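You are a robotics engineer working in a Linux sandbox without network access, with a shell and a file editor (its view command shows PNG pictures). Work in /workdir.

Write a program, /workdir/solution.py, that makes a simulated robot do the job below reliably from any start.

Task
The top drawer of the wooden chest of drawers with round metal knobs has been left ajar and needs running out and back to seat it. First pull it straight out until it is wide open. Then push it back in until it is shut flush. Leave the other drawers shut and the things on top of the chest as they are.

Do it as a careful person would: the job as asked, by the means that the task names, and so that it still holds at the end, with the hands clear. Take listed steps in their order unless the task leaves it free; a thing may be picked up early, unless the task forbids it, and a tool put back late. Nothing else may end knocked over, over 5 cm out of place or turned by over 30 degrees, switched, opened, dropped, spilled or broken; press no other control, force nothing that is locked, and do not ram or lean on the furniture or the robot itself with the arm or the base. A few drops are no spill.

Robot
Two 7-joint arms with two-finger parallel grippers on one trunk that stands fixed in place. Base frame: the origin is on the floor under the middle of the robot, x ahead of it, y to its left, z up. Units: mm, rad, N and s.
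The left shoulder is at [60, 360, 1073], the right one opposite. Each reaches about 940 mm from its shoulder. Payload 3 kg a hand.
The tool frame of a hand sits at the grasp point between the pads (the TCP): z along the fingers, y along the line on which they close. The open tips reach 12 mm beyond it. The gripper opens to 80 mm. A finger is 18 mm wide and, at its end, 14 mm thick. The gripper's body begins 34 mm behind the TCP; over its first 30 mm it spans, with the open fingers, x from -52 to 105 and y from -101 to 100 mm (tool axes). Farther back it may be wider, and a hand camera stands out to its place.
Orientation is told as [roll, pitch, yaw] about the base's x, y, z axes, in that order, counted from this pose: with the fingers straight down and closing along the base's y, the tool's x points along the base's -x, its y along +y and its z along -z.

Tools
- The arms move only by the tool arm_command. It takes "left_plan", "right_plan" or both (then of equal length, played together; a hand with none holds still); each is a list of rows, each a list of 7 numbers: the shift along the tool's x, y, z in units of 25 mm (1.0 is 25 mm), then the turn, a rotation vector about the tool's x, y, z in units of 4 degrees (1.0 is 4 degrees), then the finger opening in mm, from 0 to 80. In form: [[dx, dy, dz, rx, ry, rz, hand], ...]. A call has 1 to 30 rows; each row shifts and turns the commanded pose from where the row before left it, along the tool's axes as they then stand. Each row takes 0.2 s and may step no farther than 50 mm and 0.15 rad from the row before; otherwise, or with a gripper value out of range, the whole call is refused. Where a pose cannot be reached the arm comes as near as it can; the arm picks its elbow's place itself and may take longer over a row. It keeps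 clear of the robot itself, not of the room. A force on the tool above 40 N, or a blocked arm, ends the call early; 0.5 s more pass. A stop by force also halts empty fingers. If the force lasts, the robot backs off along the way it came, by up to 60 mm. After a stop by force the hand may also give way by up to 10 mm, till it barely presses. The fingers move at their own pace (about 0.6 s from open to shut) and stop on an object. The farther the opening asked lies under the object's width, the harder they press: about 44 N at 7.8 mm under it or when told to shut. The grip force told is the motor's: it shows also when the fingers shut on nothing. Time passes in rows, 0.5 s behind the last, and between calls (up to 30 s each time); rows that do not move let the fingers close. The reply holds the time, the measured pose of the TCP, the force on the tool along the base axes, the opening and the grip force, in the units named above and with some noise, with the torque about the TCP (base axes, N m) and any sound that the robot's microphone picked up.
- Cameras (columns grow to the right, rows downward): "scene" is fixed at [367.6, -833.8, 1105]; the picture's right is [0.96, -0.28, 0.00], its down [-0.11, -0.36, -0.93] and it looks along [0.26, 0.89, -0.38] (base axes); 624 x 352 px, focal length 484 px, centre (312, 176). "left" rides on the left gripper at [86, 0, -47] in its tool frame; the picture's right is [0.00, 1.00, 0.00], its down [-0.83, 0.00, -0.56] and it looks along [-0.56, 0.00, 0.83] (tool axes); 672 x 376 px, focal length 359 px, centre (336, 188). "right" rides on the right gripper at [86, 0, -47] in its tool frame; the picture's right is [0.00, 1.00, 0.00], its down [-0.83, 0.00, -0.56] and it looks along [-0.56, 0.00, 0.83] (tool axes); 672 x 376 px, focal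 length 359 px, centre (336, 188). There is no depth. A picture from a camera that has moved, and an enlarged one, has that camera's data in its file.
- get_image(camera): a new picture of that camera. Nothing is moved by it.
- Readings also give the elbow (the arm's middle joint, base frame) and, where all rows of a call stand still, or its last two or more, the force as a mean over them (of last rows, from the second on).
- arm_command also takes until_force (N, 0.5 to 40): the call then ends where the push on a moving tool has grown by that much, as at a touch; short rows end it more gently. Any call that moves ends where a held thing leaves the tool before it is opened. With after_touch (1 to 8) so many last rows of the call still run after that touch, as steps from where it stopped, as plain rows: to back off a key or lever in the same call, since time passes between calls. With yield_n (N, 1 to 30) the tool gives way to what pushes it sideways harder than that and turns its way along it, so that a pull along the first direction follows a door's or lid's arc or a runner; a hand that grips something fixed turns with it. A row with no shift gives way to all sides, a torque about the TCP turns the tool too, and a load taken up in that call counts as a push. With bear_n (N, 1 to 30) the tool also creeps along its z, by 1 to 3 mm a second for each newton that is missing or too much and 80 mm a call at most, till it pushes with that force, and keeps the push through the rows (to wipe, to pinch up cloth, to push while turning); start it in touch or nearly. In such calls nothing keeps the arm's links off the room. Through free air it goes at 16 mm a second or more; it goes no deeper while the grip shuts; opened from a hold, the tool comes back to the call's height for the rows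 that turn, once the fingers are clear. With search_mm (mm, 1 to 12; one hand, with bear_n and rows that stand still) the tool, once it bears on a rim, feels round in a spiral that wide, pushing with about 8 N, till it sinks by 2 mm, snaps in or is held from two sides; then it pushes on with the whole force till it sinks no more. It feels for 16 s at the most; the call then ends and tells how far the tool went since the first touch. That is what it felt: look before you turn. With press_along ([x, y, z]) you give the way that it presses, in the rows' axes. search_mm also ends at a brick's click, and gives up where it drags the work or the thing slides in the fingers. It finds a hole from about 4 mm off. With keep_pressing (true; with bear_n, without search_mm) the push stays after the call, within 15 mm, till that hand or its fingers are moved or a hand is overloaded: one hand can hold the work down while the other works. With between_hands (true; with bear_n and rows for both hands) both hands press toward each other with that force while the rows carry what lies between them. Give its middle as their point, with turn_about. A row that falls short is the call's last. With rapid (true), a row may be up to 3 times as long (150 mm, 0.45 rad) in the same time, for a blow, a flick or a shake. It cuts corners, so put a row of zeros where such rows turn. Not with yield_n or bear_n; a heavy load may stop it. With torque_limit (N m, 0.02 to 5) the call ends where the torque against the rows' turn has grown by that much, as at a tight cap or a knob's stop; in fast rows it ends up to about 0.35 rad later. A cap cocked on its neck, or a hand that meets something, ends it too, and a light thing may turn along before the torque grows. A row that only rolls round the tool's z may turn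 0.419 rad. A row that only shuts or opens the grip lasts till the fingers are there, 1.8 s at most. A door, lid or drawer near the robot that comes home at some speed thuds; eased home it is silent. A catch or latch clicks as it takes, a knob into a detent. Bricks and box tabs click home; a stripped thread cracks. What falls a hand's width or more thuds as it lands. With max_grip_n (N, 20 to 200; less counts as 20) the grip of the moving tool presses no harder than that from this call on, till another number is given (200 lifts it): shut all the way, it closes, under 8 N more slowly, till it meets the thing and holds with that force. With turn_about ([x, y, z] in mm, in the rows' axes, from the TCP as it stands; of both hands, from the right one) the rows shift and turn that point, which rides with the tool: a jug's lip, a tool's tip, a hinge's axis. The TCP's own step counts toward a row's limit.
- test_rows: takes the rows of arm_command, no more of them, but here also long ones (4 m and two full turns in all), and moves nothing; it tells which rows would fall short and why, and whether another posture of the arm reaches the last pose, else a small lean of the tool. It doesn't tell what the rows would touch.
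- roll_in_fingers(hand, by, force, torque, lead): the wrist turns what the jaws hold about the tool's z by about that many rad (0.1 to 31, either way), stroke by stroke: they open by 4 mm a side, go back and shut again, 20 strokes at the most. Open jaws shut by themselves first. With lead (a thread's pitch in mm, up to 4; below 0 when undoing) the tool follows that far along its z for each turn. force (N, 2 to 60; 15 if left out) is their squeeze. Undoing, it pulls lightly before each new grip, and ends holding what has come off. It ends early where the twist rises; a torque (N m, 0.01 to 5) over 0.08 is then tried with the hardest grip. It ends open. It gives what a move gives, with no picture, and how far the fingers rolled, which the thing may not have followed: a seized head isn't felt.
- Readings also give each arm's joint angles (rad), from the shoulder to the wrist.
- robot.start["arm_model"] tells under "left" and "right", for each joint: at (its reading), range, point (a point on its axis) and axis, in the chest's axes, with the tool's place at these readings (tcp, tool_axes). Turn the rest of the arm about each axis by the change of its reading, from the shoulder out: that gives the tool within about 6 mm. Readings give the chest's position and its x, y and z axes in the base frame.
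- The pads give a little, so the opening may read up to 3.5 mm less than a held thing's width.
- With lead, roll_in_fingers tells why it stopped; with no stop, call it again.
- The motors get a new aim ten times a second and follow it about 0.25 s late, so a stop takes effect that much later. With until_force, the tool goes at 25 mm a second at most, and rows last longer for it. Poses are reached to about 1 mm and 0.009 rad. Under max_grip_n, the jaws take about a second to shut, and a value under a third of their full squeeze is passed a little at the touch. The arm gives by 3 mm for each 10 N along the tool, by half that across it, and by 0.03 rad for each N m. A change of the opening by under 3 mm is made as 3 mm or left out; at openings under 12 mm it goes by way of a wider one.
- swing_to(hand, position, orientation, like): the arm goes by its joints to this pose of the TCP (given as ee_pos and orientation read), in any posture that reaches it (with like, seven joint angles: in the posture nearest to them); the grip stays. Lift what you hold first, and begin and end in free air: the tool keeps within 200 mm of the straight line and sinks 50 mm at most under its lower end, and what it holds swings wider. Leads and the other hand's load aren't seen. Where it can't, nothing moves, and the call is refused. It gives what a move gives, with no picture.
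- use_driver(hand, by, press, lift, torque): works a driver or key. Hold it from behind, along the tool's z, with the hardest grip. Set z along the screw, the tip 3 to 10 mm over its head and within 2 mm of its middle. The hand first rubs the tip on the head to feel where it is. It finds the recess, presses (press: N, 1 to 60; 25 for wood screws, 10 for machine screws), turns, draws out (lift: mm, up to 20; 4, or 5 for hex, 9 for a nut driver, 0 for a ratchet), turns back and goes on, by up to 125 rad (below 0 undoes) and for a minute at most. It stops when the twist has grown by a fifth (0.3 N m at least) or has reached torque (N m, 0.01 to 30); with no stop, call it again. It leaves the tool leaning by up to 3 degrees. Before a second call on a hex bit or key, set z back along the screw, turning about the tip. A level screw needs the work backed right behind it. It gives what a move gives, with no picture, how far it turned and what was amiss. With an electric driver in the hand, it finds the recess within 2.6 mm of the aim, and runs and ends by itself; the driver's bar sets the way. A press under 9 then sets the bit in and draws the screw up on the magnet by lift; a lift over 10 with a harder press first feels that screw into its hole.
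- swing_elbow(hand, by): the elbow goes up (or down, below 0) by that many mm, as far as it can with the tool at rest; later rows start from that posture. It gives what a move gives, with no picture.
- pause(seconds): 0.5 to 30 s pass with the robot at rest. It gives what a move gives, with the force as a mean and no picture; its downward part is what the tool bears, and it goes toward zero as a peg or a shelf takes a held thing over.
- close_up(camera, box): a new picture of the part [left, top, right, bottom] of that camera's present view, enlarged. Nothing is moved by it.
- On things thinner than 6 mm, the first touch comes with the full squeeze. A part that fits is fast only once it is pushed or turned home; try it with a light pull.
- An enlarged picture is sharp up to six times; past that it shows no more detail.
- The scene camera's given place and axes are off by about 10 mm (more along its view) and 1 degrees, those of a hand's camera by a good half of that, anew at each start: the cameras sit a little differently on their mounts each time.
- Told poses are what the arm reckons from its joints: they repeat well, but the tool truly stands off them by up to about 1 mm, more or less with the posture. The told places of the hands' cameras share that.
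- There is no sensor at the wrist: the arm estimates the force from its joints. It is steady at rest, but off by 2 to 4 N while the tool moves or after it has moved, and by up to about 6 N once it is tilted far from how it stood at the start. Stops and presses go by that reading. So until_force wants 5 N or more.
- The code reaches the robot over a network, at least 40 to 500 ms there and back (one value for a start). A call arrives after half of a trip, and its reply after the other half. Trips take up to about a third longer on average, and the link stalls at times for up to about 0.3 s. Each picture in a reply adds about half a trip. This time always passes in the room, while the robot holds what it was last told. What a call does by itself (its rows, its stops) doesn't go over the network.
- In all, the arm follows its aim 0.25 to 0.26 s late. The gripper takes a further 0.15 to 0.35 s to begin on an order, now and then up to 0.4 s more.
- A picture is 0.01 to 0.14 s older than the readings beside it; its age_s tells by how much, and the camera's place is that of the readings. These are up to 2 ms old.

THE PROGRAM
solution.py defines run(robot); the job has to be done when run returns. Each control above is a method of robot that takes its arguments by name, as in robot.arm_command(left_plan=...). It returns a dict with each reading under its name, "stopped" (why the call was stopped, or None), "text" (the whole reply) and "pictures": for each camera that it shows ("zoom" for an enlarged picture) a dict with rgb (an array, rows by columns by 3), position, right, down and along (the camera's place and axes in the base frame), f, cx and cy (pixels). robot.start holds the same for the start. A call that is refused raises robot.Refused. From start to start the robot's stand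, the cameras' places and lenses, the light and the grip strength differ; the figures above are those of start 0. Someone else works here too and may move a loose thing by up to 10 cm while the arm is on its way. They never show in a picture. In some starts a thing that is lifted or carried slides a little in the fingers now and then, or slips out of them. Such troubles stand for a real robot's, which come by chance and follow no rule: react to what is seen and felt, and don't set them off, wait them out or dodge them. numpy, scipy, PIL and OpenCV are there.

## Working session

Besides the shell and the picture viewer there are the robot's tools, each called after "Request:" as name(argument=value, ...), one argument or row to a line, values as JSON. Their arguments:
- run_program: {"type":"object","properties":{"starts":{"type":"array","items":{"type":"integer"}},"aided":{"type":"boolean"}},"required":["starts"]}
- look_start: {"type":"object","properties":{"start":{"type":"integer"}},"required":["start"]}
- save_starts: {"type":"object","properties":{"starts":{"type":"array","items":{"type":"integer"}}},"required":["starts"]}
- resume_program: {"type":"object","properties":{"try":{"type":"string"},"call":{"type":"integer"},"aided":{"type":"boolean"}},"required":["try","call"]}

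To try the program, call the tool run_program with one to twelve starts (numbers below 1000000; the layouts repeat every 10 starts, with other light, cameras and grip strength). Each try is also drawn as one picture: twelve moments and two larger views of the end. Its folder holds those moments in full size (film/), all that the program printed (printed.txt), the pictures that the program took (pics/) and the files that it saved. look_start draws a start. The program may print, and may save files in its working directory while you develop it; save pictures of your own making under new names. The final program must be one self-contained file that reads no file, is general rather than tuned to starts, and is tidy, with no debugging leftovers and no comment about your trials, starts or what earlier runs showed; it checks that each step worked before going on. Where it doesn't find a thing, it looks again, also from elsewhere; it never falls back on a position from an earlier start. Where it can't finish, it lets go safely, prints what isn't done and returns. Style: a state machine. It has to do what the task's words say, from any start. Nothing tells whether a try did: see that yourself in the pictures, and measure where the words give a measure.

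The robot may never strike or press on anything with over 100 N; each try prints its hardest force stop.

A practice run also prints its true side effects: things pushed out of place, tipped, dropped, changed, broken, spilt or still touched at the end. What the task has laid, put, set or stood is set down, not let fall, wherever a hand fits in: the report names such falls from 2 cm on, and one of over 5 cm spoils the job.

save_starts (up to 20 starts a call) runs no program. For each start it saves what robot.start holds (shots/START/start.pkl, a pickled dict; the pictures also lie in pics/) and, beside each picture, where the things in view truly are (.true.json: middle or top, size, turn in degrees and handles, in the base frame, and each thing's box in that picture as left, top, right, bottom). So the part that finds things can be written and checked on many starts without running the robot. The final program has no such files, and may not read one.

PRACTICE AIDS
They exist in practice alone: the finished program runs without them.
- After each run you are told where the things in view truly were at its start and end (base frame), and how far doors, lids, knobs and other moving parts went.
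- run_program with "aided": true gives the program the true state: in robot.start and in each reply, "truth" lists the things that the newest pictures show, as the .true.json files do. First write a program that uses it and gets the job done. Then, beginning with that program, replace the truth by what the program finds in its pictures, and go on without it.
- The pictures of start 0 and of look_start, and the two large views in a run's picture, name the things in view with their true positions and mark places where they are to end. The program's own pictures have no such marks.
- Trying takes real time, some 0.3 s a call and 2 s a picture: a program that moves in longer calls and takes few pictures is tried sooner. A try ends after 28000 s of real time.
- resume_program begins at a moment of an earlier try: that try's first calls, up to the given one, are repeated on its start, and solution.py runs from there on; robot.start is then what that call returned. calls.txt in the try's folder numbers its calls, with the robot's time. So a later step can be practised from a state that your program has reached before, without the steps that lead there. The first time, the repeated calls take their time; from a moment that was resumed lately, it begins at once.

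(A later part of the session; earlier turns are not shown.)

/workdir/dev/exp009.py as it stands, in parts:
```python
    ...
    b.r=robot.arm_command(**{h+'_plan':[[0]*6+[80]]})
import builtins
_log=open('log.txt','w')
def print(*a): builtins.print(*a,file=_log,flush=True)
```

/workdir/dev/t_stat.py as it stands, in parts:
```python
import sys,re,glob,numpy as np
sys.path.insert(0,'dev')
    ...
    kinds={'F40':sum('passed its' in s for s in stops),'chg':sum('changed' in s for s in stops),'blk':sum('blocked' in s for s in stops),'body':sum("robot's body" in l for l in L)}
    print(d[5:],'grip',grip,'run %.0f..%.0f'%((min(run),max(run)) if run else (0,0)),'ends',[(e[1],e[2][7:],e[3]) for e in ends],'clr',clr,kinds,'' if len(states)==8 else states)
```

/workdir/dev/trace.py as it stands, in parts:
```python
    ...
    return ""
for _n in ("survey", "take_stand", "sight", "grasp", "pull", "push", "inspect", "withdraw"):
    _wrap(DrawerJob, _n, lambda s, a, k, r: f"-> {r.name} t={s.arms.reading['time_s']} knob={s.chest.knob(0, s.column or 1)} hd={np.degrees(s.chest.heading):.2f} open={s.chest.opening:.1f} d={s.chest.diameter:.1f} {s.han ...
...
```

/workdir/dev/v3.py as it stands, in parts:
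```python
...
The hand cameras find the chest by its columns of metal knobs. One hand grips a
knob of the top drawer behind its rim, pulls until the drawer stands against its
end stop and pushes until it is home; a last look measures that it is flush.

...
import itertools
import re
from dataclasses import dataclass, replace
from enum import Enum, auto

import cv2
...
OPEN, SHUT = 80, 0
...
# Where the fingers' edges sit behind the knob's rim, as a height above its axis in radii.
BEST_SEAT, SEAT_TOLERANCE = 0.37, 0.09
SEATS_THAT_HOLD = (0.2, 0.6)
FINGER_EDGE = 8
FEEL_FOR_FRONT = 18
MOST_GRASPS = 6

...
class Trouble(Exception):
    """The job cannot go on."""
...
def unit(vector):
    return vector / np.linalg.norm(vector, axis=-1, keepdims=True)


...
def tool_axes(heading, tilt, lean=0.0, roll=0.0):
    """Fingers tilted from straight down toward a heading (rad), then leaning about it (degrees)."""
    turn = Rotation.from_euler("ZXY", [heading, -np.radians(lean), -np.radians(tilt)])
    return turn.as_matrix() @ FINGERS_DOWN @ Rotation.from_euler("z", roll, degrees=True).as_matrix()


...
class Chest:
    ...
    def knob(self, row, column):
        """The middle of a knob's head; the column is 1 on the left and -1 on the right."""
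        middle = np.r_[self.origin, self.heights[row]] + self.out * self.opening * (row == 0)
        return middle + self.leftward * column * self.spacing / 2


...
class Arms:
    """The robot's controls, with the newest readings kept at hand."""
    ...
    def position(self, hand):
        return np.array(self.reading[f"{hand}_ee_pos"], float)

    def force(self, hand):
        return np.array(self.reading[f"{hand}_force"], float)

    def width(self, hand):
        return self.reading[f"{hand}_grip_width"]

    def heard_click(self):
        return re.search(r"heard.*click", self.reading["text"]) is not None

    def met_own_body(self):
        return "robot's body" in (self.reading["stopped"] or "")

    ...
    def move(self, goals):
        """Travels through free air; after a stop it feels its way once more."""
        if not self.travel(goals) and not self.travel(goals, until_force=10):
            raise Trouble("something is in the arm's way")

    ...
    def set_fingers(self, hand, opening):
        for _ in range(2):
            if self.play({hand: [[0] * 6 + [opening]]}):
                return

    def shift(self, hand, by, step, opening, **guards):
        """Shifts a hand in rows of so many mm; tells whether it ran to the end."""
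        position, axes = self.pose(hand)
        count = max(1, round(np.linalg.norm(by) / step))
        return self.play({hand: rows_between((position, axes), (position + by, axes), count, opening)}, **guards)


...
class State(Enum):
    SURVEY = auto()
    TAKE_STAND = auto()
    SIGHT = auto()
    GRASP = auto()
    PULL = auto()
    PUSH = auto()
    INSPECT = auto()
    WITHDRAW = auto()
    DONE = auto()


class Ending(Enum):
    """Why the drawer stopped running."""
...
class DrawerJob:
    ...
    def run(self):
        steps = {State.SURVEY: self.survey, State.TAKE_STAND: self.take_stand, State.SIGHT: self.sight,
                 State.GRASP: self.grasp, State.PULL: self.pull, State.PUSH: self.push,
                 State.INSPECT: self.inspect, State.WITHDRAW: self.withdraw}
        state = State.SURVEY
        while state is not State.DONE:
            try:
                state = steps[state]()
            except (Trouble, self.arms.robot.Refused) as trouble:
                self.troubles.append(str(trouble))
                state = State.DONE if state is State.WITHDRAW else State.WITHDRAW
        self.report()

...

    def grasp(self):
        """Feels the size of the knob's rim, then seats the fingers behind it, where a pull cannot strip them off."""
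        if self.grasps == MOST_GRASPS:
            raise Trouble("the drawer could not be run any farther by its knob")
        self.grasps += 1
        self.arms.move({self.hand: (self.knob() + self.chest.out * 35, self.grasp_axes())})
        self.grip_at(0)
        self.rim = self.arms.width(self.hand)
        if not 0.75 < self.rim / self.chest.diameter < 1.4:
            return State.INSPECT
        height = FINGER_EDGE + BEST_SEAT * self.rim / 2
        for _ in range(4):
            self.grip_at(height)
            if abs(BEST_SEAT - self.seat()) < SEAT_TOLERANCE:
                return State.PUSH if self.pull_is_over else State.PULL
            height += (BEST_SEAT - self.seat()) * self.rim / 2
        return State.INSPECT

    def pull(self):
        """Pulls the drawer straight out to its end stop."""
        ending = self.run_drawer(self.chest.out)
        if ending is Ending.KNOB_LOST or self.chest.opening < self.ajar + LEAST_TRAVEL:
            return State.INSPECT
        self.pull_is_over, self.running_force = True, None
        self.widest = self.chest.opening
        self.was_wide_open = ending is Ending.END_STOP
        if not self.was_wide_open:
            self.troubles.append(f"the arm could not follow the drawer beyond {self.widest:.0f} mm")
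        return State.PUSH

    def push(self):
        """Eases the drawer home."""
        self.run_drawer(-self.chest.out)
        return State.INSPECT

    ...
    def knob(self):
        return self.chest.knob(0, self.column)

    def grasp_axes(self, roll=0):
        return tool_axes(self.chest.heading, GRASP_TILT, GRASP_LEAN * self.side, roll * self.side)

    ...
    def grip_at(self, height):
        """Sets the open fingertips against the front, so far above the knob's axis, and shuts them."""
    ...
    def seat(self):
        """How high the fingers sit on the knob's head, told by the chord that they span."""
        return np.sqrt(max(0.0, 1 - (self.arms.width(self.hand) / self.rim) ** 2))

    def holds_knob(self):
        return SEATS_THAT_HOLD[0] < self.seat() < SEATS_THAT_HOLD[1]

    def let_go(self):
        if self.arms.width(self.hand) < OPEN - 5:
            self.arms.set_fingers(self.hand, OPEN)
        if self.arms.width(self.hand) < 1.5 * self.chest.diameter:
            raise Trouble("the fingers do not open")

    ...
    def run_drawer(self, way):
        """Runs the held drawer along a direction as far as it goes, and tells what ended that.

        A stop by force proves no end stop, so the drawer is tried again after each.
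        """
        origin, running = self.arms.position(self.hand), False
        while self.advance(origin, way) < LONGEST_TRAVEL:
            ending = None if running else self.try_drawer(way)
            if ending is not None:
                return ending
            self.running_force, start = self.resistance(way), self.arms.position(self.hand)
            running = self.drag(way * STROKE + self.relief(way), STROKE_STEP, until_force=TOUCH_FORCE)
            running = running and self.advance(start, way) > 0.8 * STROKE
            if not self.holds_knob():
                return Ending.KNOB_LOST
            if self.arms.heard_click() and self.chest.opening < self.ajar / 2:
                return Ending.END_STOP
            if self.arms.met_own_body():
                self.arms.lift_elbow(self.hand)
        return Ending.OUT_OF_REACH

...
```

```bash
cd /workdir && for s in 56 42; do echo == $s; awk '/^grip_at/{p=1} p' runs/018_start$s/log.txt | cut -c1-165 | awk '/^drag 2 /{l=$0; n++; next} {if(n){print "  (" n ") " l; n=0}; print}'; done; echo; tail -22 runs/018_start54/log.txt | cut -c1-165
```

```text
== 56
grip_at 0.0 out=-11.5 w=34.2 TRUE 50.0 out -8.9 up 0.9
grip_at 14.3 out=-11.7 w=31.8 TRUE 49.9 out -9.1 up 14.7
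grasp -> PULL t=40.3 knob=[693.4 -47.5 698.3] hd=0.03 open=50.1 d=33.6 right 1 rest=[-0.4 -0.5 -2. ] grip=20.3 q=[1.236, 1.332, -0.838, 1.6, -0.429, 0.234, 1.218]
  (5) drag 2 [700.  -39.7 710.9] F=[14.3  5.6 -0.6] w=31.6 TRUE 54.8 out -9.0 up 14.8  
try_drawer limit=35.0 res=14.3 None open=55.2
drag 50 [649.3 -39.7 710.8] F=[13.3  6.2  2.3] w=31.6 TRUE 105.7 out -9.3 up 14.7  
drag 50 [597.7 -39.6 710.9] F=[13.2  7.4  0.2] w=31.6 TRUE 157.0 out -8.7 up 14.9  
drag 50 [547.5 -39.5 710.9] F=[14.4  6.8  0.7] w=31.6 TRUE 207.3 out -8.5 up 14.9  
drag 50 [496.9 -39.7 710.8] F=[15.3  7.7  1. ] w=31.6 TRUE 257.9 out -8.9 up 14.7  
drag 50 [446.1 -39.6 710.9] F=[15.4  7.5  0.1] w=31.6 TRUE 308.7 out -9.1 up 14.9  
drag 50 [411.6 -39.5 711.1] F=[-0.9  1.5  1.6] w=31.6 TRUE 343.0 out -8.6 up 15.1 stopped in row 16 (right hand): the force on the tool changed by as much as was ask
  (5) drag 2 [410.6 -39.1 711.5] F=[25.5 10.1  1.3] w=31.9 TRUE 343.0 out -7.6 up 15.6  
try_drawer limit=25.4 res=25.5 Ending.END_STOP open=344.6
pull -> PUSH t=78.4 knob=[398.9 -47.6 698.3] hd=0.03 open=344.6 d=33.6 right 1 rest=[-0.4 -0.5 -2. ] grip=20.0 q=[2.028, 1.148, -0.901, 2.367, -0.375, 0.19, 1.58]
  (11) drag 2 [417.2 -38.5 712. ] F=[-17.5   2.    5.2] w=30.4 TRUE 337.8 out -9.2 up 16.4  
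try_drawer limit=35.0 res=17.5 None open=338.0
drag 50 [468.8 -38.5 712.1] F=[-17.1  -1.    6.7] w=30.4 TRUE 286.3 out -8.8 up 16.5  
drag 50 [518.5 -38.2 712.2] F=[-16.2   0.4   5.4] w=30.3 TRUE 236.4 out -8.5 up 16.7  
drag 50 [570.6 -38.4 712.2] F=[-16.3   0.3   7.3] w=30.3 TRUE 184.4 out -8.6 up 16.6  
drag 50 [620.8 -38.4 712.3] F=[-13.5   1.1   5.7] w=30.1 TRUE 134.3 out -8.8 up 16.7  
drag 50 [671.8 -38.1 712.2] F=[-17.5   0.    6. ] w=30.1 TRUE 83.1 out -8.8 up 16.8  
drag 50 [722.8 -38.2 712.3] F=[-14.3  -0.2   7.1] w=30.1 TRUE 32.2 out -8.8 up 16.8  
drag 50 [753.7 -37.7 713.2] F=[3.2 3.9 4.1] w=29.4 TRUE 1.3 out -8.7 up 17.8 stopped in row 13 (right hand): the force on the tool changed by as much as was asked; t
push -> INSPECT t=121.7 knob=[742.  -47.4 698.3] hd=0.03 open=1.5 d=33.6 right 1 rest=[-0.4 -0.5 -2. ] grip=19.7 q=[1.108, 1.395, -0.817, 1.395, -0.38, 0.297, 1.122]
inspect -> WITHDRAW t=125.4 knob=[742.  -47.4 698.3] hd=0.03 open=1.5 d=33.6 right 1 rest=[-0.4 -0.5 -2. ] grip=0.0 q=[1.288, 1.178, -0.838, 1.63, -0.396, 0.347, 1.1
withdraw -> DONE t=129.2 knob=[742.  -47.4 698.3] hd=0.03 open=1.5 d=33.6 right 1 rest=[-0.4 -0.5 -2. ] grip=0.0 q=[0.888, 0.489, -0.342, 1.847, 0.012, 0.616, 0.586]
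== 42
grip_at 0.0 out=-11.6 w=34.0 TRUE 50.0 out -8.8 up 0.6
grip_at 14.3 out=-12.0 w=31.7 TRUE 49.8 out -9.2 up 14.4
grasp -> PULL t=37.6 knob=[693.2 -97.5 698.1] hd=-0.12 open=49.5 d=30.3 right 1 rest=[ 0.5 -1.3  0.7] grip=29.6 q=[1.244, 1.342, -0.894, 1.717, -0.443, 0.106, 1.241]
  (6) drag 2 [699.3 -89.6 710.5] F=[17.9  5.5  0.6] w=31.7 TRUE 55.5 out -8.3 up 14.5  
try_drawer limit=35.0 res=17.9 None open=55.4
drag 50 [650.2 -89.6 710.3] F=[18.8  3.3 -0.7] w=31.7 TRUE 104.5 out -9.2 up 14.4  
drag 50 [598.8 -89.6 710.4] F=[17.8  5.1  0.8] w=31.7 TRUE 155.9 out -8.8 up 14.4  
drag 50 [548.6 -89.5 710.7] F=[18.6  4.2  1.1] w=31.7 TRUE 206.1 out -8.6 up 14.8  
drag 50 [498.8 -89.7 710.8] F=[17.6  3.2 -2. ] w=31.5 TRUE 255.8 out -8.8 up 14.7  
drag 50 [451.  -86.2 716.5] F=[-4.1  3.3 10.2] w=23.1 TRUE 303.8 out -9.0 up 21.4 stopped in row 20 (right hand): the force on the tool changed by as much as was ask
pull -> INSPECT t=66.2 knob=[439.  -97.  698.1] hd=-0.12 open=303.7 d=30.3 right 1 rest=[ 0.5 -1.3  0.7] grip=29.8 q=[1.962, 1.223, -0.942, 2.421, -0.325, 0.023, 1.4
inspect -> GRASP t=71.1 knob=[437.7 -96.9 698.1] hd=-0.12 open=305.0 d=30.3 right 1 rest=[ 0.5 -1.3  0.7] grip=0.1 q=[2.185, 0.991, -1.045, 2.513, -0.321, 0.248, 1.4
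grip_at 0.0 out=-13.1 w=34.0 TRUE 303.9 out -8.8 up 0.6
grip_at 14.3 out=-13.2 w=31.5 TRUE 303.9 out -8.9 up 15.1
grasp -> PULL t=84.0 knob=[437.7 -96.9 698.1] hd=-0.12 open=305.0 d=30.3 right 1 rest=[ 0.1 -0.9  1.8] grip=30.2 q=[1.958, 1.241, -0.93, 2.423, -0.278, 0.01, 1.45]
  (6) drag 2 [445.4 -89.4 710.9] F=[17.7  8.  -0.8] w=31.5 TRUE 309.4 out -8.4 up 15.0  
try_drawer limit=27.6 res=17.7 None open=310.5
drag 50 [411.8 -89.3 711. ] F=[ 2.2  2.2 -1.8] w=31.5 TRUE 343.0 out -8.8 up 15.1 stopped in row 15 (right hand): the force on the tool changed by as much as was ask
  (5) drag 2 [411.6 -89.3 711.1] F=[32.6  8.5 -1.4] w=31.5 TRUE 343.0 out -8.6 up 15.2  
try_drawer limit=27.7 res=32.6 Ending.END_STOP open=344.3
pull -> PUSH t=98.1 knob=[398.4 -96.9 698.1] hd=-0.12 open=344.3 d=30.3 right 1 rest=[ 0.1 -0.9  1.8] grip=29.6 q=[2.073, 1.216, -0.913, 2.494, -0.236, 0.042, 1.491]
  (12) drag 2 [418.6 -88.9 711.4] F=[-18.3  -1.8  -0.5] w=31.1 TRUE 336.3 out -8.6 up 15.7  
try_drawer limit=35.0 res=18.3 None open=337.3
drag 50 [439.4 -89.  711.3] F=[4.6 1.7 0. ] w=31.1 TRUE 315.5 out -8.4 up 15.5 stopped in row 10 (right hand): the force on the tool changed by as much as was asked;
  (7) drag 2 [445.4 -88.9 711.5] F=[-18.5  -1.8   4.8] w=30.9 TRUE 309.6 out -9.4 up 15.8  
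try_drawer limit=28.3 res=18.5 None open=310.5
drag 50 [496.3 -88.7 711.4] F=[-18.7  -1.8   4.2] w=30.9 TRUE 258.5 out -9.3 up 15.8  
drag 50 [547.3 -88.7 711.5] F=[-19.6  -0.2   4.8] w=30.9 TRUE 207.6 out -9.3 up 15.9  
drag 50 [598.6 -88.8 711.7] F=[-18.4   0.    4.8] w=30.7 TRUE 156.4 out -8.6 up 16.0  
drag 50 [649.6 -88.7 711.8] F=[-19.9  -0.2   4. ] w=30.7 TRUE 105.4 out -8.6 up 16.1  
drag 50 [701.  -88.6 711.9] F=[-18.8   0.8   2.7] w=30.7 TRUE 53.9 out -9.0 up 16.3  
drag 50 [751.8 -88.6 712.1] F=[-16.6  -0.3   3. ] w=30.4 TRUE 3.1 out -8.8 up 16.4  
drag 50 [753.7 -87.7 712.9] F=[-4.7  0.2  3.3] w=29.4 TRUE 1.2 out -8.7 up 17.6 stopped in row 2 (right hand): the force on the tool changed by as much as was asked;
push -> INSPECT t=147.1 knob=[740.5 -97.6 698.1] hd=-0.12 open=2.2 d=30.3 right 1 rest=[ 0.1 -0.9  1.8] grip=23.2 q=[1.134, 1.403, -0.881, 1.534, -0.295, 0.157, 1.07
inspect -> WITHDRAW t=151.1 knob=[742.  -97.6 698.1] hd=-0.12 open=0.7 d=30.3 right 1 rest=[ 0.1 -0.9  1.8] grip=0.0 q=[1.326, 1.192, -0.909, 1.773, -0.314, 0.22, 1.
withdraw -> DONE t=154.5 knob=[742.  -97.6 698.1] hd=-0.12 open=0.7 d=30.3 right 1 rest=[ 0.1 -0.9  1.8] grip=0.1 q=[0.867, 0.422, -0.382, 1.96, 0.045, 0.564, 0.501]

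drag 2 [552.8 405.2 710.8] F=[-12.6 -13.2   3.7] w=31.9 TRUE 127.6 out -9.2 up 14.8  
drag 2 [554.2 406.2 710.8] F=[-13.2 -12.    3.7] w=31.9 TRUE 126.2 out -9.5 up 15.0  
drag 2 [555.5 407.5 710.9] F=[-14.1 -12.    3.2] w=31.9 TRUE 124.1 out -9.2 up 14.7  
drag 2 [557.  409.3 710.8] F=[-12.9 -12.2   2.8] w=31.9 TRUE 122.0 out -9.4 up 14.9  
try_drawer limit=26.3 res=17.7 None open=122.1
drag 50 [593.1 445.5 710.9] F=[-10.3 -13.    4.4] w=31.7 TRUE 70.8 out -9.6 up 14.9  
drag 50 [629.1 481.1 711.1] F=[-10.1 -13.3   4. ] w=31.7 TRUE 20.3 out -9.3 up 15.2  
drag 50 [642.5 494.4 711.1] F=[ 4.3 -4.6 -1.2] w=31.7 TRUE 1.5 out -9.8 up 15.3 stopped in row 9 (left hand): the force on the tool changed by as much as was asked; 
drag 2 [642.3 494.2 711.3] F=[-6.  -8.9  2.5] w=31.7 TRUE 1.8 out -9.5 up 15.5  
drag 2 [642.4 494.2 711.5] F=[ -9.7 -10.9   4.9] w=31.5 TRUE 1.8 out -9.6 up 15.7  
drag 2 [642.5 493.9 711.9] F=[-14.  -12.2   3.3] w=31.0 TRUE 1.6 out -9.5 up 16.2  
drag 2 [643.6 494.2 712.6] F=[-14.4 -16.1  -4.1] w=30.4 TRUE 0.6 out -9.0 up 17.0  ['heard: click']
drag 2 [644.7 493.9 713.4] F=[ 0.7 -2.1  1.6] w=28.6 TRUE 0.0 out -8.9 up 17.9 stopped in row 2 (left hand): the force on the tool passed its limit at 40 N (the read
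drag 2 [644.7 493.9 713.6] F=[-4.3 -5.8  2.7] w=28.2 TRUE -0.0 out -8.9 up 18.0  
drag 2 [644.7 493.9 713.6] F=[-9.9 -8.7  3.4] w=27.9 TRUE -0.0 out -8.9 up 18.0  
drag 2 [644.7 493.9 713.7] F=[-14.3 -12.7   3.8] w=27.9 TRUE -0.0 out -8.9 up 18.1  
drag 2 [644.7 493.9 713.7] F=[-19.5 -15.4   5.1] w=27.9 TRUE -0.0 out -8.9 up 18.1  
drag 2 [644.8 493.8 713.8] F=[-24.1 -18.6   4.6] w=27.7 TRUE -0.0 out -8.9 up 18.3  
try_drawer limit=26.6 res=30.2 Ending.END_STOP open=0.3
push -> INSPECT t=151.9 knob=[628.7 493.4 698.1] hd=45.15 open=0.3 d=31.5 left 1 rest=[-1.5  2.1 -0.3] grip=23.7 q=[0.873, 1.293, -0.937, 2.049, -0.368, 0.126, 1.361
inspect -> WITHDRAW t=156.7 knob=[629.5 494.2 698.1] hd=45.15 open=-1.0 d=31.5 left 1 rest=[-1.5  2.1 -0.3] grip=0.1 q=[1.011, 1.068, -0.976, 2.154, -0.37, 0.272, 1.
withdraw -> DONE t=160.6 knob=[629.5 494.2 698.1] hd=45.15 open=-1.0 d=31.5 left 1 rest=[-1.5  2.1 -0.3] grip=0.0 q=[0.857, 0.145, -0.883, 2.396, -0.154, 0.471, 0.90
```

```bash
cd /workdir && tail -8 runs/018_start54/calls.txt; tail -8 runs/018_start57/calls.txt; cat > dev/exp019.py <<'EOF'


def run(robot):
    log = open("log.txt", "w")
    np.set_printoptions(precision=1, suppress=True, linewidth=200)
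    arms, hand = Arms(robot), "left"
    heading = np.radians(45)
    axes = tool_axes(heading, 45, -30)
    out = -np.array([np.cos(heading), np.sin(heading), 0])
    upward = unit(out * (out @ axes[:, 2]) - axes[:, 2])
    arms.set_fingers(hand, OPEN)
    t = [t for t in arms.reading["truth"] if t["name"] == "top chest drawer"][0]
    h = np.array(t["handles"]); k = h[np.linalg.norm(h - arms.position(hand), axis=1).argmin()]
    print(t["now"], k, file=log)
    for up in (0, 6, 10, 14, 18, 22, 28, 36):
        arms.move({hand: (k + out * 10 + upward * up, axes)})
        arms.shift(hand, -out * 26, 2, OPEN, until_force=6)
        d = arms.position(hand) - k
        print(up, f"out {d @ out:.1f} up {d @ upward:.1f}", arms.force(hand), arms.reading["left_ft_torque"], file=log, flush=True)
        for i in range(3):
            arms.shift(hand, -out * 2, 1, OPEN)
        d = arms.position(hand) - k
        print(f"     loaded out {d @ out:.1f} up {d @ upward:.1f}", arms.force(hand), arms.reading["left_ft_torque"], file=log, flush=True)
        arms.shift(hand, out * 15, 5, OPEN)
EOF
cat dev/v3.py dev/exp019.py > solution.py
```

```text
88 149.8 s arm_command
89 150.9 s arm_command
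90 151.9 s arm_command
91 155.1 s arm_command
92 156.7 s arm_command
93 156.9 s get_image
94 158.1 s arm_command
95 160.6 s arm_command
61 109.5 s arm_command
62 114.1 s arm_command
63 117.5 s arm_command
64 119.0 s arm_command
65 120.6 s arm_command
66 120.8 s get_image
67 121.8 s arm_command
68 124.2 s arm_command
```

Request:
resume_program(
  try="018_start54",
  call=90,
  aided=true,
)

```text
start 54: the program ran to its end; ended at 222 s after 49 calls; force stops 1, the hardest at 40 N; side effects: none; picture: runs/019_start54/film.png
truly, at the start (base frame, mm): top chest drawer middle [896.0, 401.0, 679.0], slid to 50.0 (shut 0.0, open 343.0); kitchen scale middle [670.0, 713.0, 809.0], turned -45.0 degrees; index card middle [784.0, 500.0, 800.0], turned -45.0 degrees
truly, at the end (base frame, mm): top chest drawer middle [931.0, 436.0, 679.0], slid to 0.0 (shut 0.0, open 343.0); index card middle [784.0, 500.0, 800.0], turned -45.0 degrees; kitchen scale middle [670.0, 713.0, 809.0], turned -45.0 degrees; ink pad middle [981.0, 599.0, 808.0], turned -45.0 degrees; rubber stamp middle [911.0, 698.0, 839.0], turned -45.0 degrees; second chest drawer middle [931.0, 435.0, 514.0], slid to 0.0 (shut 0.0, open 343.0); kitchen timer middle [798.0, 868.0, 817.0], turned -45.0 degrees; dial middle [798.0, 868.0, 848.0], turned to 0.0 degrees (shut 0.0, open 355.0); microfibre cloth middle [1047.0, 317.0, 803.0], its own corners [[864.0, 312.0, 803.0], [1044.0, 139.0, 803.0], [1221.0, 319.0, 803.0], [1042.0, 492.0, 804.0]], 100% lying open
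truly, parts that move: top chest drawer slides from 0 (shut) to 343 (open) mm: 50 at the start, 0 to 343 on the way, 0 at the end; second chest drawer slides from 0 (shut) to 343 (open) mm: 0 at the start, 0 to 0 on the way, 0 at the end; dial turns from 0 (shut) to 355 (open) degrees: 0 at the start, 0 to 0 on the way, 0 at the end
```

```bash
cd /workdir && cat runs/019_start54/log.txt; grep -h -A0 "heard" runs/018_start5{6,7}/log.txt runs/018_start42/log.txt | sed 's/stopped in.*\[/ [/' | cut -c1-160
```

```text
0.0 [632. 494. 698.]
0 out -9.1 up -1.9 [-2.   0.1  0.6] [-0.18, -0.06, -0.04]
     loaded out -9.1 up -1.8 [-16.1  -8.8   2. ] [-0.26, -0.08, 0.02]
6 out -9.0 up 6.0 [-1.   0.2  0.6] [-0.22, 0.19, -0.08]
     loaded out -9.1 up 6.2 [-16.8  -9.4   2.2] [-0.26, 0.19, -0.12]
10 out -9.0 up 9.7 [-2.2 -0.5 -0.1] [-0.11, 0.16, -0.04]
     loaded out -9.1 up 9.7 [-16.7  -9.8   1.6] [-0.14, 0.14, 0.1]
14 out -8.6 up 13.6 [-1.7  1.2 -1.1] [-0.1, 0.02, -0.21]
     loaded out -8.9 up 13.5 [-13.9  -6.5  -1.3] [-0.23, -0.02, -0.14]
18 out -6.9 up 18.1 [-1.2  1.2 -0.7] [-0.17, 0.1, -0.1]
     loaded out -8.6 up 18.0 [-12.9  -6.5  -1.8] [0.33, -0.64, -0.4]
22 out -7.0 up 21.7 [-0.6  0.2 -2.1] [-0.12, 0.07, -0.05]
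     loaded out -8.5 up 21.5 [-10.8  -6.4  -2.4] [0.29, -0.54, -0.29]
28 out -6.7 up 28.0 [-0.4  2.8 -0.1] [-0.32, 0.11, -0.11]
     loaded out -8.3 up 28.1 [-13.3  -2.8  -0.5] [0.02, -0.64, -0.69]
36 out -6.9 up 35.7 [-1.6  1.3 -0.8] [-0.27, -0.05, -0.08]
     loaded out -8.6 up 35.7 [-13.   -4.5  -0.5] [0.11, -0.61, -0.55]
drag 50 [753.7 -37.7 713.2] F=[3.2 3.9 4.1] w=29.4 TRUE 1.3 out -8.7 up 17.8  ['heard: click']
--
drag 50 [703.8  44.2 712.2] F=[ 1.5 -0.7  2.7] w=30.4 TRUE 1.2 out -8.8 up 16.7  ['heard: click']
--
drag 50 [753.7 -87.7 712.9] F=[-4.7  0.2  3.3] w=29.4 TRUE 1.2 out -8.7 up 17.6  ['heard: click']
```

```bash
cd /workdir && python3 - <<'EOF'
p='dev/v3.py'; s=open(p).read()
def rep(a,b):
    global s
    assert s.count(a)==1,(s.count(a),a)
    s=s.replace(a,b)
def cut(a,b,new=''):
    global s
    i=s.index(a); j=s.index(b,i); s=s[:i]+new+s[j:]
rep("import re\n","")
cut("    def heard_click(self):","    def met_own_body")
rep('''            if self.arms.heard_click() and self.chest.opening < self.ajar / 2:
                return Ending.END_STOP
''','')
rep('''knob of the top drawer behind its rim, pulls until the drawer stands against its
end stop and pushes until it is home; a last look measures that it is flush.''','''knob of the top drawer behind its rim and pulls until the drawer stands against
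its end stop. It then grips the rim and pushes until the drawer is home; a last
look measures that it is flush.''')
rep("BEST_SEAT, SEAT_TOLERANCE = 0.37, 0.09\nSEATS_THAT_HOLD = (0.2, 0.6)\n","BEST_SEAT, SEAT_TOLERANCE = 0.36, 0.08\nLOWEST_SEAT, HIGHEST_SEAT = 0.2, 0.6\n")
rep("MOST_GRASPS = 6","MOST_GRASPS = 10")
rep("    GRASP = auto()\n","    GRASP = auto()\n    SEAT = auto()\n")
rep('''                 State.GRASP: self.grasp, State.PULL: self.pull, State.PUSH: self.push,
                 State.INSPECT: self.inspect, State.WITHDRAW: self.withdraw}''','''                 State.GRASP: self.grasp, State.SEAT: self.seat_fingers, State.PULL: self.pull,
                 State.PUSH: self.push, State.INSPECT: self.inspect, State.WITHDRAW: self.withdraw}''')
cut("    def grasp(self):","    def pull(self):",'''    def grasp(self):
        """Closes on the rim of the knob's head. Held this low, the hand passes under the chest's top."""
        if self.grasps == MOST_GRASPS:
            raise Trouble("the drawer could not be run any farther by its knob")
        self.grasps += 1
        self.let_go()
        self.arms.move({self.hand: (self.knob() + self.chest.out * 35, self.grasp_axes())})
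        self.grip_at(0)
        self.rim = self.arms.width(self.hand)
        if not 0.75 < self.rim / self.chest.diameter < 1.4:
            return State.INSPECT
        return State.PUSH if self.pull_is_over else State.SEAT

    def seat_fingers(self):
        """Grips higher, so that the fingers' edges lie behind the rim and a pull cannot strip them off."""
        height = FINGER_EDGE + BEST_SEAT * self.rim / 2
        for _ in range(4):
            self.grip_at(height)
            if abs(BEST_SEAT - self.seat()) < SEAT_TOLERANCE:
                return State.PULL
            height += (BEST_SEAT - self.seat()) * self.rim / 2
        return State.INSPECT

''')
rep('''beyond {self.widest:.0f} mm")
        return State.PUSH''','''beyond {self.widest:.0f} mm")
        return State.GRASP''')
rep('''        """Eases the drawer home."""''','''        """Eases the drawer in and presses it home."""''')
rep("        return SEATS_THAT_HOLD[0] < self.seat() < SEATS_THAT_HOLD[1]\n","        return self.seat() < HIGHEST_SEAT and (self.pull_is_over or self.seat() > LOWEST_SEAT)\n")
open(p,'w').write(s)
t=open('dev/trace.py').read().replace("\n\n_log","\n\nimport re\n_log",1).replace('"grasp", ','"grasp", "seat_fingers", ')
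open('dev/trace.py','w').write(t)
t=open('dev/t_stat.py').read().replace("len(states)==8","len(states)==10")
t=t.replace("    print(d[5:],","    seats=[re.search(r'grip_at (\\S+) out=(\\S+) w=(\\S+)',l).groups() for l in L if l.startswith('grip_at')]\n    ws=[float(re.search(r' w=(\\S+)',l).group(1)) for l in L[:L.index(pl[-1])] if l.startswith('drag')] if pl else [0]\n    print(d[5:],'w',[s[2] for s in seats],'out',[s[1] for s in seats],'pullw %.1f..%.1f'%(min(ws),max(ws)),").replace("'grip',grip,","'grip',grip[0] if grip else None,").replace("[(e[1],e[2][7:],e[3]) for e in ends]","[(e[1],e[2][7:10],e[3]) for e in ends]")
t=t.replace("'' if len(states)==10 else states)","'' if len(states)==10 else states)").replace("import sys,re","import builtins\ndef print(*a): builtins.print(' '.join(map(str,a)).replace(\"'\",''))\nimport sys,re")
open('dev/t_stat.py','w').write(t)
EOF
cat dev/v3.py dev/trace.py > solution.py; python3 -c "import ast;ast.parse(open('/workdir/solution.py').read())"
```

```text
(no output)
```

Request:
run_program(
  starts=[60,61,62,63,64,65,66,67],
)

```text
start 60: the program ran to its end; ended at 138 s after 72 calls; force stops 0; side effects: none; picture: runs/020_start60/film.png
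truly, at the start (base frame, mm): top chest drawer middle [867.0, -300.0, 679.0], slid to 50.0 (shut 0.0, open 343.0); kitchen scale tare button middle [842.0, 25.0, 819.0], slid to -0.0 (shut 0.0, open 2.0); microfibre cloth middle [915.0, -467.0, 803.0], its own corners [[782.0, -340.0, 803.0], [787.0, -590.0, 803.0], [1039.0, -588.0, 803.0], [1035.0, -339.0, 804.0]], 100% lying open; index card middle [858.0, -150.0, 800.0], turned -90.0 degrees; kitchen scale middle [928.0, 80.0, 809.0], turned -90.0 degrees
truly, at the end (base frame, mm): top chest drawer middle [917.0, -300.0, 679.0], slid to 0.0 (shut 0.0, open 343.0); kitchen scale tare button middle [842.0, 25.0, 819.0], slid to -0.0 (shut 0.0, open 2.0); index card middle [858.0, -150.0, 800.0], turned -90.0 degrees; kitchen scale middle [928.0, 80.0, 809.0], turned -90.0 degrees; tape measure middle [977.0, -50.0, 686.0], turned 20.0 degrees
truly, parts that move: top chest drawer slides from 0 (shut) to 343 (open) mm: 50 at the start, 0 to 343 on the way, 0 at the end; kitchen scale tare button slides from 0 (shut) to 2 (open) mm: -0 at the start, -0 to -0 on the way, -0 at the end; second chest drawer slides from 0 (shut) to 343 (open) mm: 0 at the start, 0 to 0 on the way, 0 at the end
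The top drawer was pulled out to its end stop, about 344 mm.
It is shut, -0.5 mm from the plane of the other drawers as measured.

start 61: the program ran to its end; ended at 144 s after 84 calls; force stops 0; side effects: none; picture: runs/020_start61/film.png
truly, at the start (base frame, mm): top chest drawer middle [817.0, -200.0, 679.0], slid to 50.0 (shut 0.0, open 343.0); microfibre cloth middle [865.0, -367.0, 803.0], its own corners [[732.0, -240.0, 803.0], [737.0, -490.0, 803.0], [989.0, -488.0, 803.0], [985.0, -239.0, 804.0]], 100% lying open; ink pad middle [1018.0, -120.0, 808.0], turned -90.0 degrees; tape measure middle [877.0, 50.0, 686.0], turned 20.0 degrees; kitchen scale middle [878.0, 180.0, 809.0], turned -90.0 degrees; second chest drawer middle [866.0, -200.0, 514.0], slid to 0.0 (shut 0.0, open 343.0)
truly, at the end (base frame, mm): top chest drawer middle [867.0, -200.0, 679.0], slid to 0.0 (shut 0.0, open 343.0); index card middle [808.0, -50.0, 800.0], turned -90.0 degrees; kitchen scale middle [878.0, 180.0, 809.0], turned -90.0 degrees; tumbler middle [838.0, -600.0, 846.0], turned 0.0 degrees; ink pad middle [1018.0, -120.0, 808.0], turned -90.0 degrees; microfibre cloth middle [865.0, -367.0, 803.0], its own corners [[732.0, -240.0, 803.0], [737.0, -490.0, 803.0], [989.0, -488.0, 803.0], [985.0, -239.0, 804.0]], 100% lying open
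truly, parts that move: top chest drawer slides from 0 (shut) to 343 (open) mm: 50 at the start, -0 to 343 on the way, 0 at the end; second chest drawer slides from 0 (shut) to 343 (open) mm: 0 at the start, 0 to 0 on the way, 0 at the end; kitchen scale tare button slides from 0 (shut) to 2 (open) mm: -0 at the start, -0 to -0 on the way, -0 at the end
The top drawer was pulled out to its end stop, about 343 mm.
It is shut, -2.3 mm from the plane of the other drawers as measured.

start 62: the program ran to its end; ended at 138 s after 72 calls; force stops 0; side effects: none; picture: runs/020_start62/film.png
truly, at the start (base frame, mm): top chest drawer middle [867.0, -350.0, 679.0], slid to 50.0 (shut 0.0, open 343.0); kitchen scale tare button middle [842.0, -25.0, 819.0], slid to -0.0 (shut 0.0, open 2.0); kitchen scale middle [928.0, 30.0, 809.0], turned -90.0 degrees; index card middle [858.0, -200.0, 800.0], turned -90.0 degrees; tape measure middle [927.0, -100.0, 686.0], turned 20.0 degrees
truly, at the end (base frame, mm): top chest drawer middle [917.0, -350.0, 679.0], slid to 0.0 (shut 0.0, open 343.0); kitchen scale tare button middle [842.0, -25.0, 819.0], slid to -0.0 (shut 0.0, open 2.0); index card middle [858.0, -200.0, 800.0], turned -90.0 degrees; kitchen scale middle [928.0, 30.0, 809.0], turned -90.0 degrees; tape measure middle [977.0, -100.0, 686.0], turned 20.0 degrees
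truly, parts that move: top chest drawer slides from 0 (shut) to 343 (open) mm: 50 at the start, 0 to 343 on the way, 0 at the end; kitchen scale tare button slides from 0 (shut) to 2 (open) mm: -0 at the start, -0 to -0 on the way, -0 at the end; second chest drawer slides from 0 (shut) to 343 (open) mm: 0 at the start, 0 to 0 on the way, 0 at the end
The top drawer was pulled out to its end stop, about 344 mm.
It is shut, +1.1 mm from the plane of the other drawers as measured.

start 63: the program ran to its end; ended at 142 s after 70 calls; force stops 0; side effects: none; picture: runs/020_start63/film.png
truly, at the start (base frame, mm): top chest drawer middle [867.0, -300.0, 679.0], slid to 50.0 (shut 0.0, open 343.0); kitchen scale middle [928.0, 80.0, 809.0], turned -90.0 degrees; tumbler middle [888.0, -700.0, 846.0], turned 0.0 degrees; tape measure middle [927.0, -50.0, 686.0], turned 20.0 degrees; index card middle [858.0, -150.0, 800.0], turned -90.0 degrees
truly, at the end (base frame, mm): top chest drawer middle [917.0, -300.0, 679.0], slid to -0.0 (shut 0.0, open 343.0); kitchen scale tare button middle [842.0, 25.0, 819.0], slid to -0.0 (shut 0.0, open 2.0); index card middle [858.0, -150.0, 800.0], turned -90.0 degrees; kitchen scale middle [928.0, 80.0, 809.0], turned -90.0 degrees; tape measure middle [977.0, -50.0, 686.0], turned 20.0 degrees
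truly, parts that move: top chest drawer slides from 0 (shut) to 343 (open) mm: 50 at the start, 0 to 343 on the way, -0 at the end; kitchen scale tare button slides from 0 (shut) to 2 (open) mm: -0 at the start, -0 to -0 on the way, -0 at the end; second chest drawer slides from 0 (shut) to 343 (open) mm: 0 at the start, 0 to 0 on the way, 0 at the end; dial turns from 0 (shut) to 355 (open) degrees: 0 at the start, 0 to 0 on the way, 0 at the end
The top drawer was pulled out to its end stop, about 343 mm.
It is shut, -0.5 mm from the plane of the other drawers as measured.

start 64: the program ran to its end; ended at 148 s after 74 calls; force stops 0; side effects: none; picture: runs/020_start64/film.png
truly, at the start (base frame, mm): top chest drawer middle [896.0, 401.0, 679.0], slid to 50.0 (shut 0.0, open 343.0); kitchen scale tare button middle [648.0, 613.0, 819.0], slid to -0.0 (shut 0.0, open 2.0); kitchen scale middle [670.0, 713.0, 809.0], turned -45.0 degrees; index card middle [783.0, 501.0, 800.0], turned -45.0 degrees; tape measure middle [762.0, 620.0, 686.0], turned 65.0 degrees
truly, at the end (base frame, mm): top chest drawer middle [931.0, 436.0, 679.0], slid to 0.0 (shut 0.0, open 343.0); kitchen scale tare button middle [648.0, 613.0, 819.0], slid to -0.0 (shut 0.0, open 2.0); index card middle [783.0, 501.0, 800.0], turned -45.0 degrees; kitchen scale middle [670.0, 713.0, 809.0], turned -45.0 degrees; ink pad middle [981.0, 599.0, 808.0], turned -45.0 degrees
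truly, parts that move: top chest drawer slides from 0 (shut) to 343 (open) mm: 50 at the start, -0 to 343 on the way, 0 at the end; kitchen scale tare button slides from 0 (shut) to 2 (open) mm: -0 at the start, -0 to -0 on the way, -0 at the end; second chest drawer slides from 0 (shut) to 343 (open) mm: 0 at the start, 0 to 0 on the way, 0 at the end
The top drawer was pulled out to its end stop, about 344 mm.
It is shut, -1.5 mm from the plane of the other drawers as measured.

start 65: the program ran to its end; ended at 138 s after 71 calls; force stops 0; side effects: none; picture: runs/020_start65/film.png
truly, at the start (base frame, mm): top chest drawer middle [867.0, -350.0, 679.0], slid to 50.0 (shut 0.0, open 343.0); kitchen scale middle [928.0, 30.0, 809.0], turned -90.0 degrees; index card middle [858.0, -200.0, 800.0], turned -90.0 degrees
truly, at the end (base frame, mm): top chest drawer middle [917.0, -350.0, 679.0], slid to 0.0 (shut 0.0, open 343.0); kitchen scale tare button middle [842.0, -25.0, 819.0], slid to -0.0 (shut 0.0, open 2.0); index card middle [858.0, -200.0, 800.0], turned -90.0 degrees; kitchen scale middle [928.0, 30.0, 809.0], turned -90.0 degrees; tape measure middle [977.0, -100.0, 686.0], turned 20.0 degrees
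truly, parts that move: top chest drawer slides from 0 (shut) to 343 (open) mm: 50 at the start, 0 to 343 on the way, 0 at the end; kitchen scale tare button slides from 0 (shut) to 2 (open) mm: -0 at the start, -0 to -0 on the way, -0 at the end; second chest drawer slides from 0 (shut) to 343 (open) mm: 0 at the start, 0 to 0 on the way, 0 at the end; dial turns from 0 (shut) to 355 (open) degrees: 0 at the start, 0 to 0 on the way, 0 at the end
The top drawer was pulled out to its end stop, about 343 mm.
It is shut, -1.1 mm from the plane of the other drawers as measured.

start 66: the program ran to its end; ended at 140 s after 73 calls; force stops 0; side effects: none; picture: runs/020_start66/film.png
truly, at the start (base frame, mm): top chest drawer middle [867.0, -300.0, 679.0], slid to 50.0 (shut 0.0, open 343.0); microfibre cloth middle [915.0, -467.0, 803.0], its own corners [[782.0, -340.0, 803.0], [787.0, -590.0, 803.0], [1039.0, -588.0, 803.0], [1035.0, -339.0, 804.0]], 100% lying open; second chest drawer middle [916.0, -300.0, 514.0], slid to 0.0 (shut 0.0, open 343.0); kitchen scale middle [928.0, 80.0, 809.0], turned -90.0 degrees; ink pad middle [1068.0, -220.0, 808.0], turned -90.0 degrees
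truly, at the end (base frame, mm): top chest drawer middle [917.0, -300.0, 679.0], slid to 0.0 (shut 0.0, open 343.0); kitchen scale tare button middle [842.0, 25.0, 819.0], slid to -0.0 (shut 0.0, open 2.0); index card middle [858.0, -150.0, 800.0], turned -90.0 degrees; kitchen scale middle [928.0, 80.0, 809.0], turned -90.0 degrees; tape measure middle [977.0, -50.0, 686.0], turned 20.0 degrees
truly, parts that move: top chest drawer slides from 0 (shut) to 343 (open) mm: 50 at the start, 0 to 343 on the way, 0 at the end; second chest drawer slides from 0 (shut) to 343 (open) mm: 0 at the start, 0 to 0 on the way, 0 at the end; kitchen scale tare button slides from 0 (shut) to 2 (open) mm: -0 at the start, -0 to -0 on the way, -0 at the end
The top drawer was pulled out to its end stop, about 343 mm.
It is shut, +0.5 mm from the plane of the other drawers as measured.

start 67: the program ran to its end; ended at 135 s after 74 calls; force stops 0; side effects: none; picture: runs/020_start67/film.png
truly, at the start (base frame, mm): top chest drawer middle [817.0, -200.0, 679.0], slid to 50.0 (shut 0.0, open 343.0); kitchen scale tare button middle [792.0, 125.0, 819.0], slid to -0.0 (shut 0.0, open 2.0); index card middle [808.0, -50.0, 800.0], turned -90.0 degrees; kitchen scale middle [878.0, 180.0, 809.0], turned -90.0 degrees; microfibre cloth middle [865.0, -367.0, 803.0], its own corners [[732.0, -240.0, 803.0], [737.0, -490.0, 803.0], [989.0, -488.0, 803.0], [985.0, -239.0, 804.0]], 100% lying open; tape measure middle [877.0, 50.0, 686.0], turned 20.0 degrees
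truly, at the end (base frame, mm): top chest drawer middle [867.0, -200.0, 679.0], slid to 0.0 (shut 0.0, open 343.0); kitchen scale tare button middle [792.0, 125.0, 819.0], slid to -0.0 (shut 0.0, open 2.0); index card middle [808.0, -50.0, 800.0], turned -90.0 degrees; kitchen scale middle [878.0, 180.0, 809.0], turned -90.0 degrees; tumbler middle [838.0, -600.0, 846.0], turned 0.0 degrees; ink pad middle [1018.0, -120.0, 808.0], turned -90.0 degrees; microfibre cloth middle [865.0, -367.0, 803.0], its own corners [[732.0, -240.0, 803.0], [737.0, -490.0, 803.0], [989.0, -488.0, 803.0], [985.0, -239.0, 804.0]], 100% lying open
truly, parts that move: top chest drawer slides from 0 (shut) to 343 (open) mm: 50 at the start, 0 to 343 on the way, 0 at the end; kitchen scale tare button slides from 0 (shut) to 2 (open) mm: -0 at the start, -0 to -0 on the way, -0 at the end; second chest drawer slides from 0 (shut) to 343 (open) mm: 0 at the start, 0 to 0 on the way, 0 at the end
The top drawer was pulled out to its end stop, about 343 mm.
It is shut, -0.1 mm from the plane of the other drawers as measured.
```

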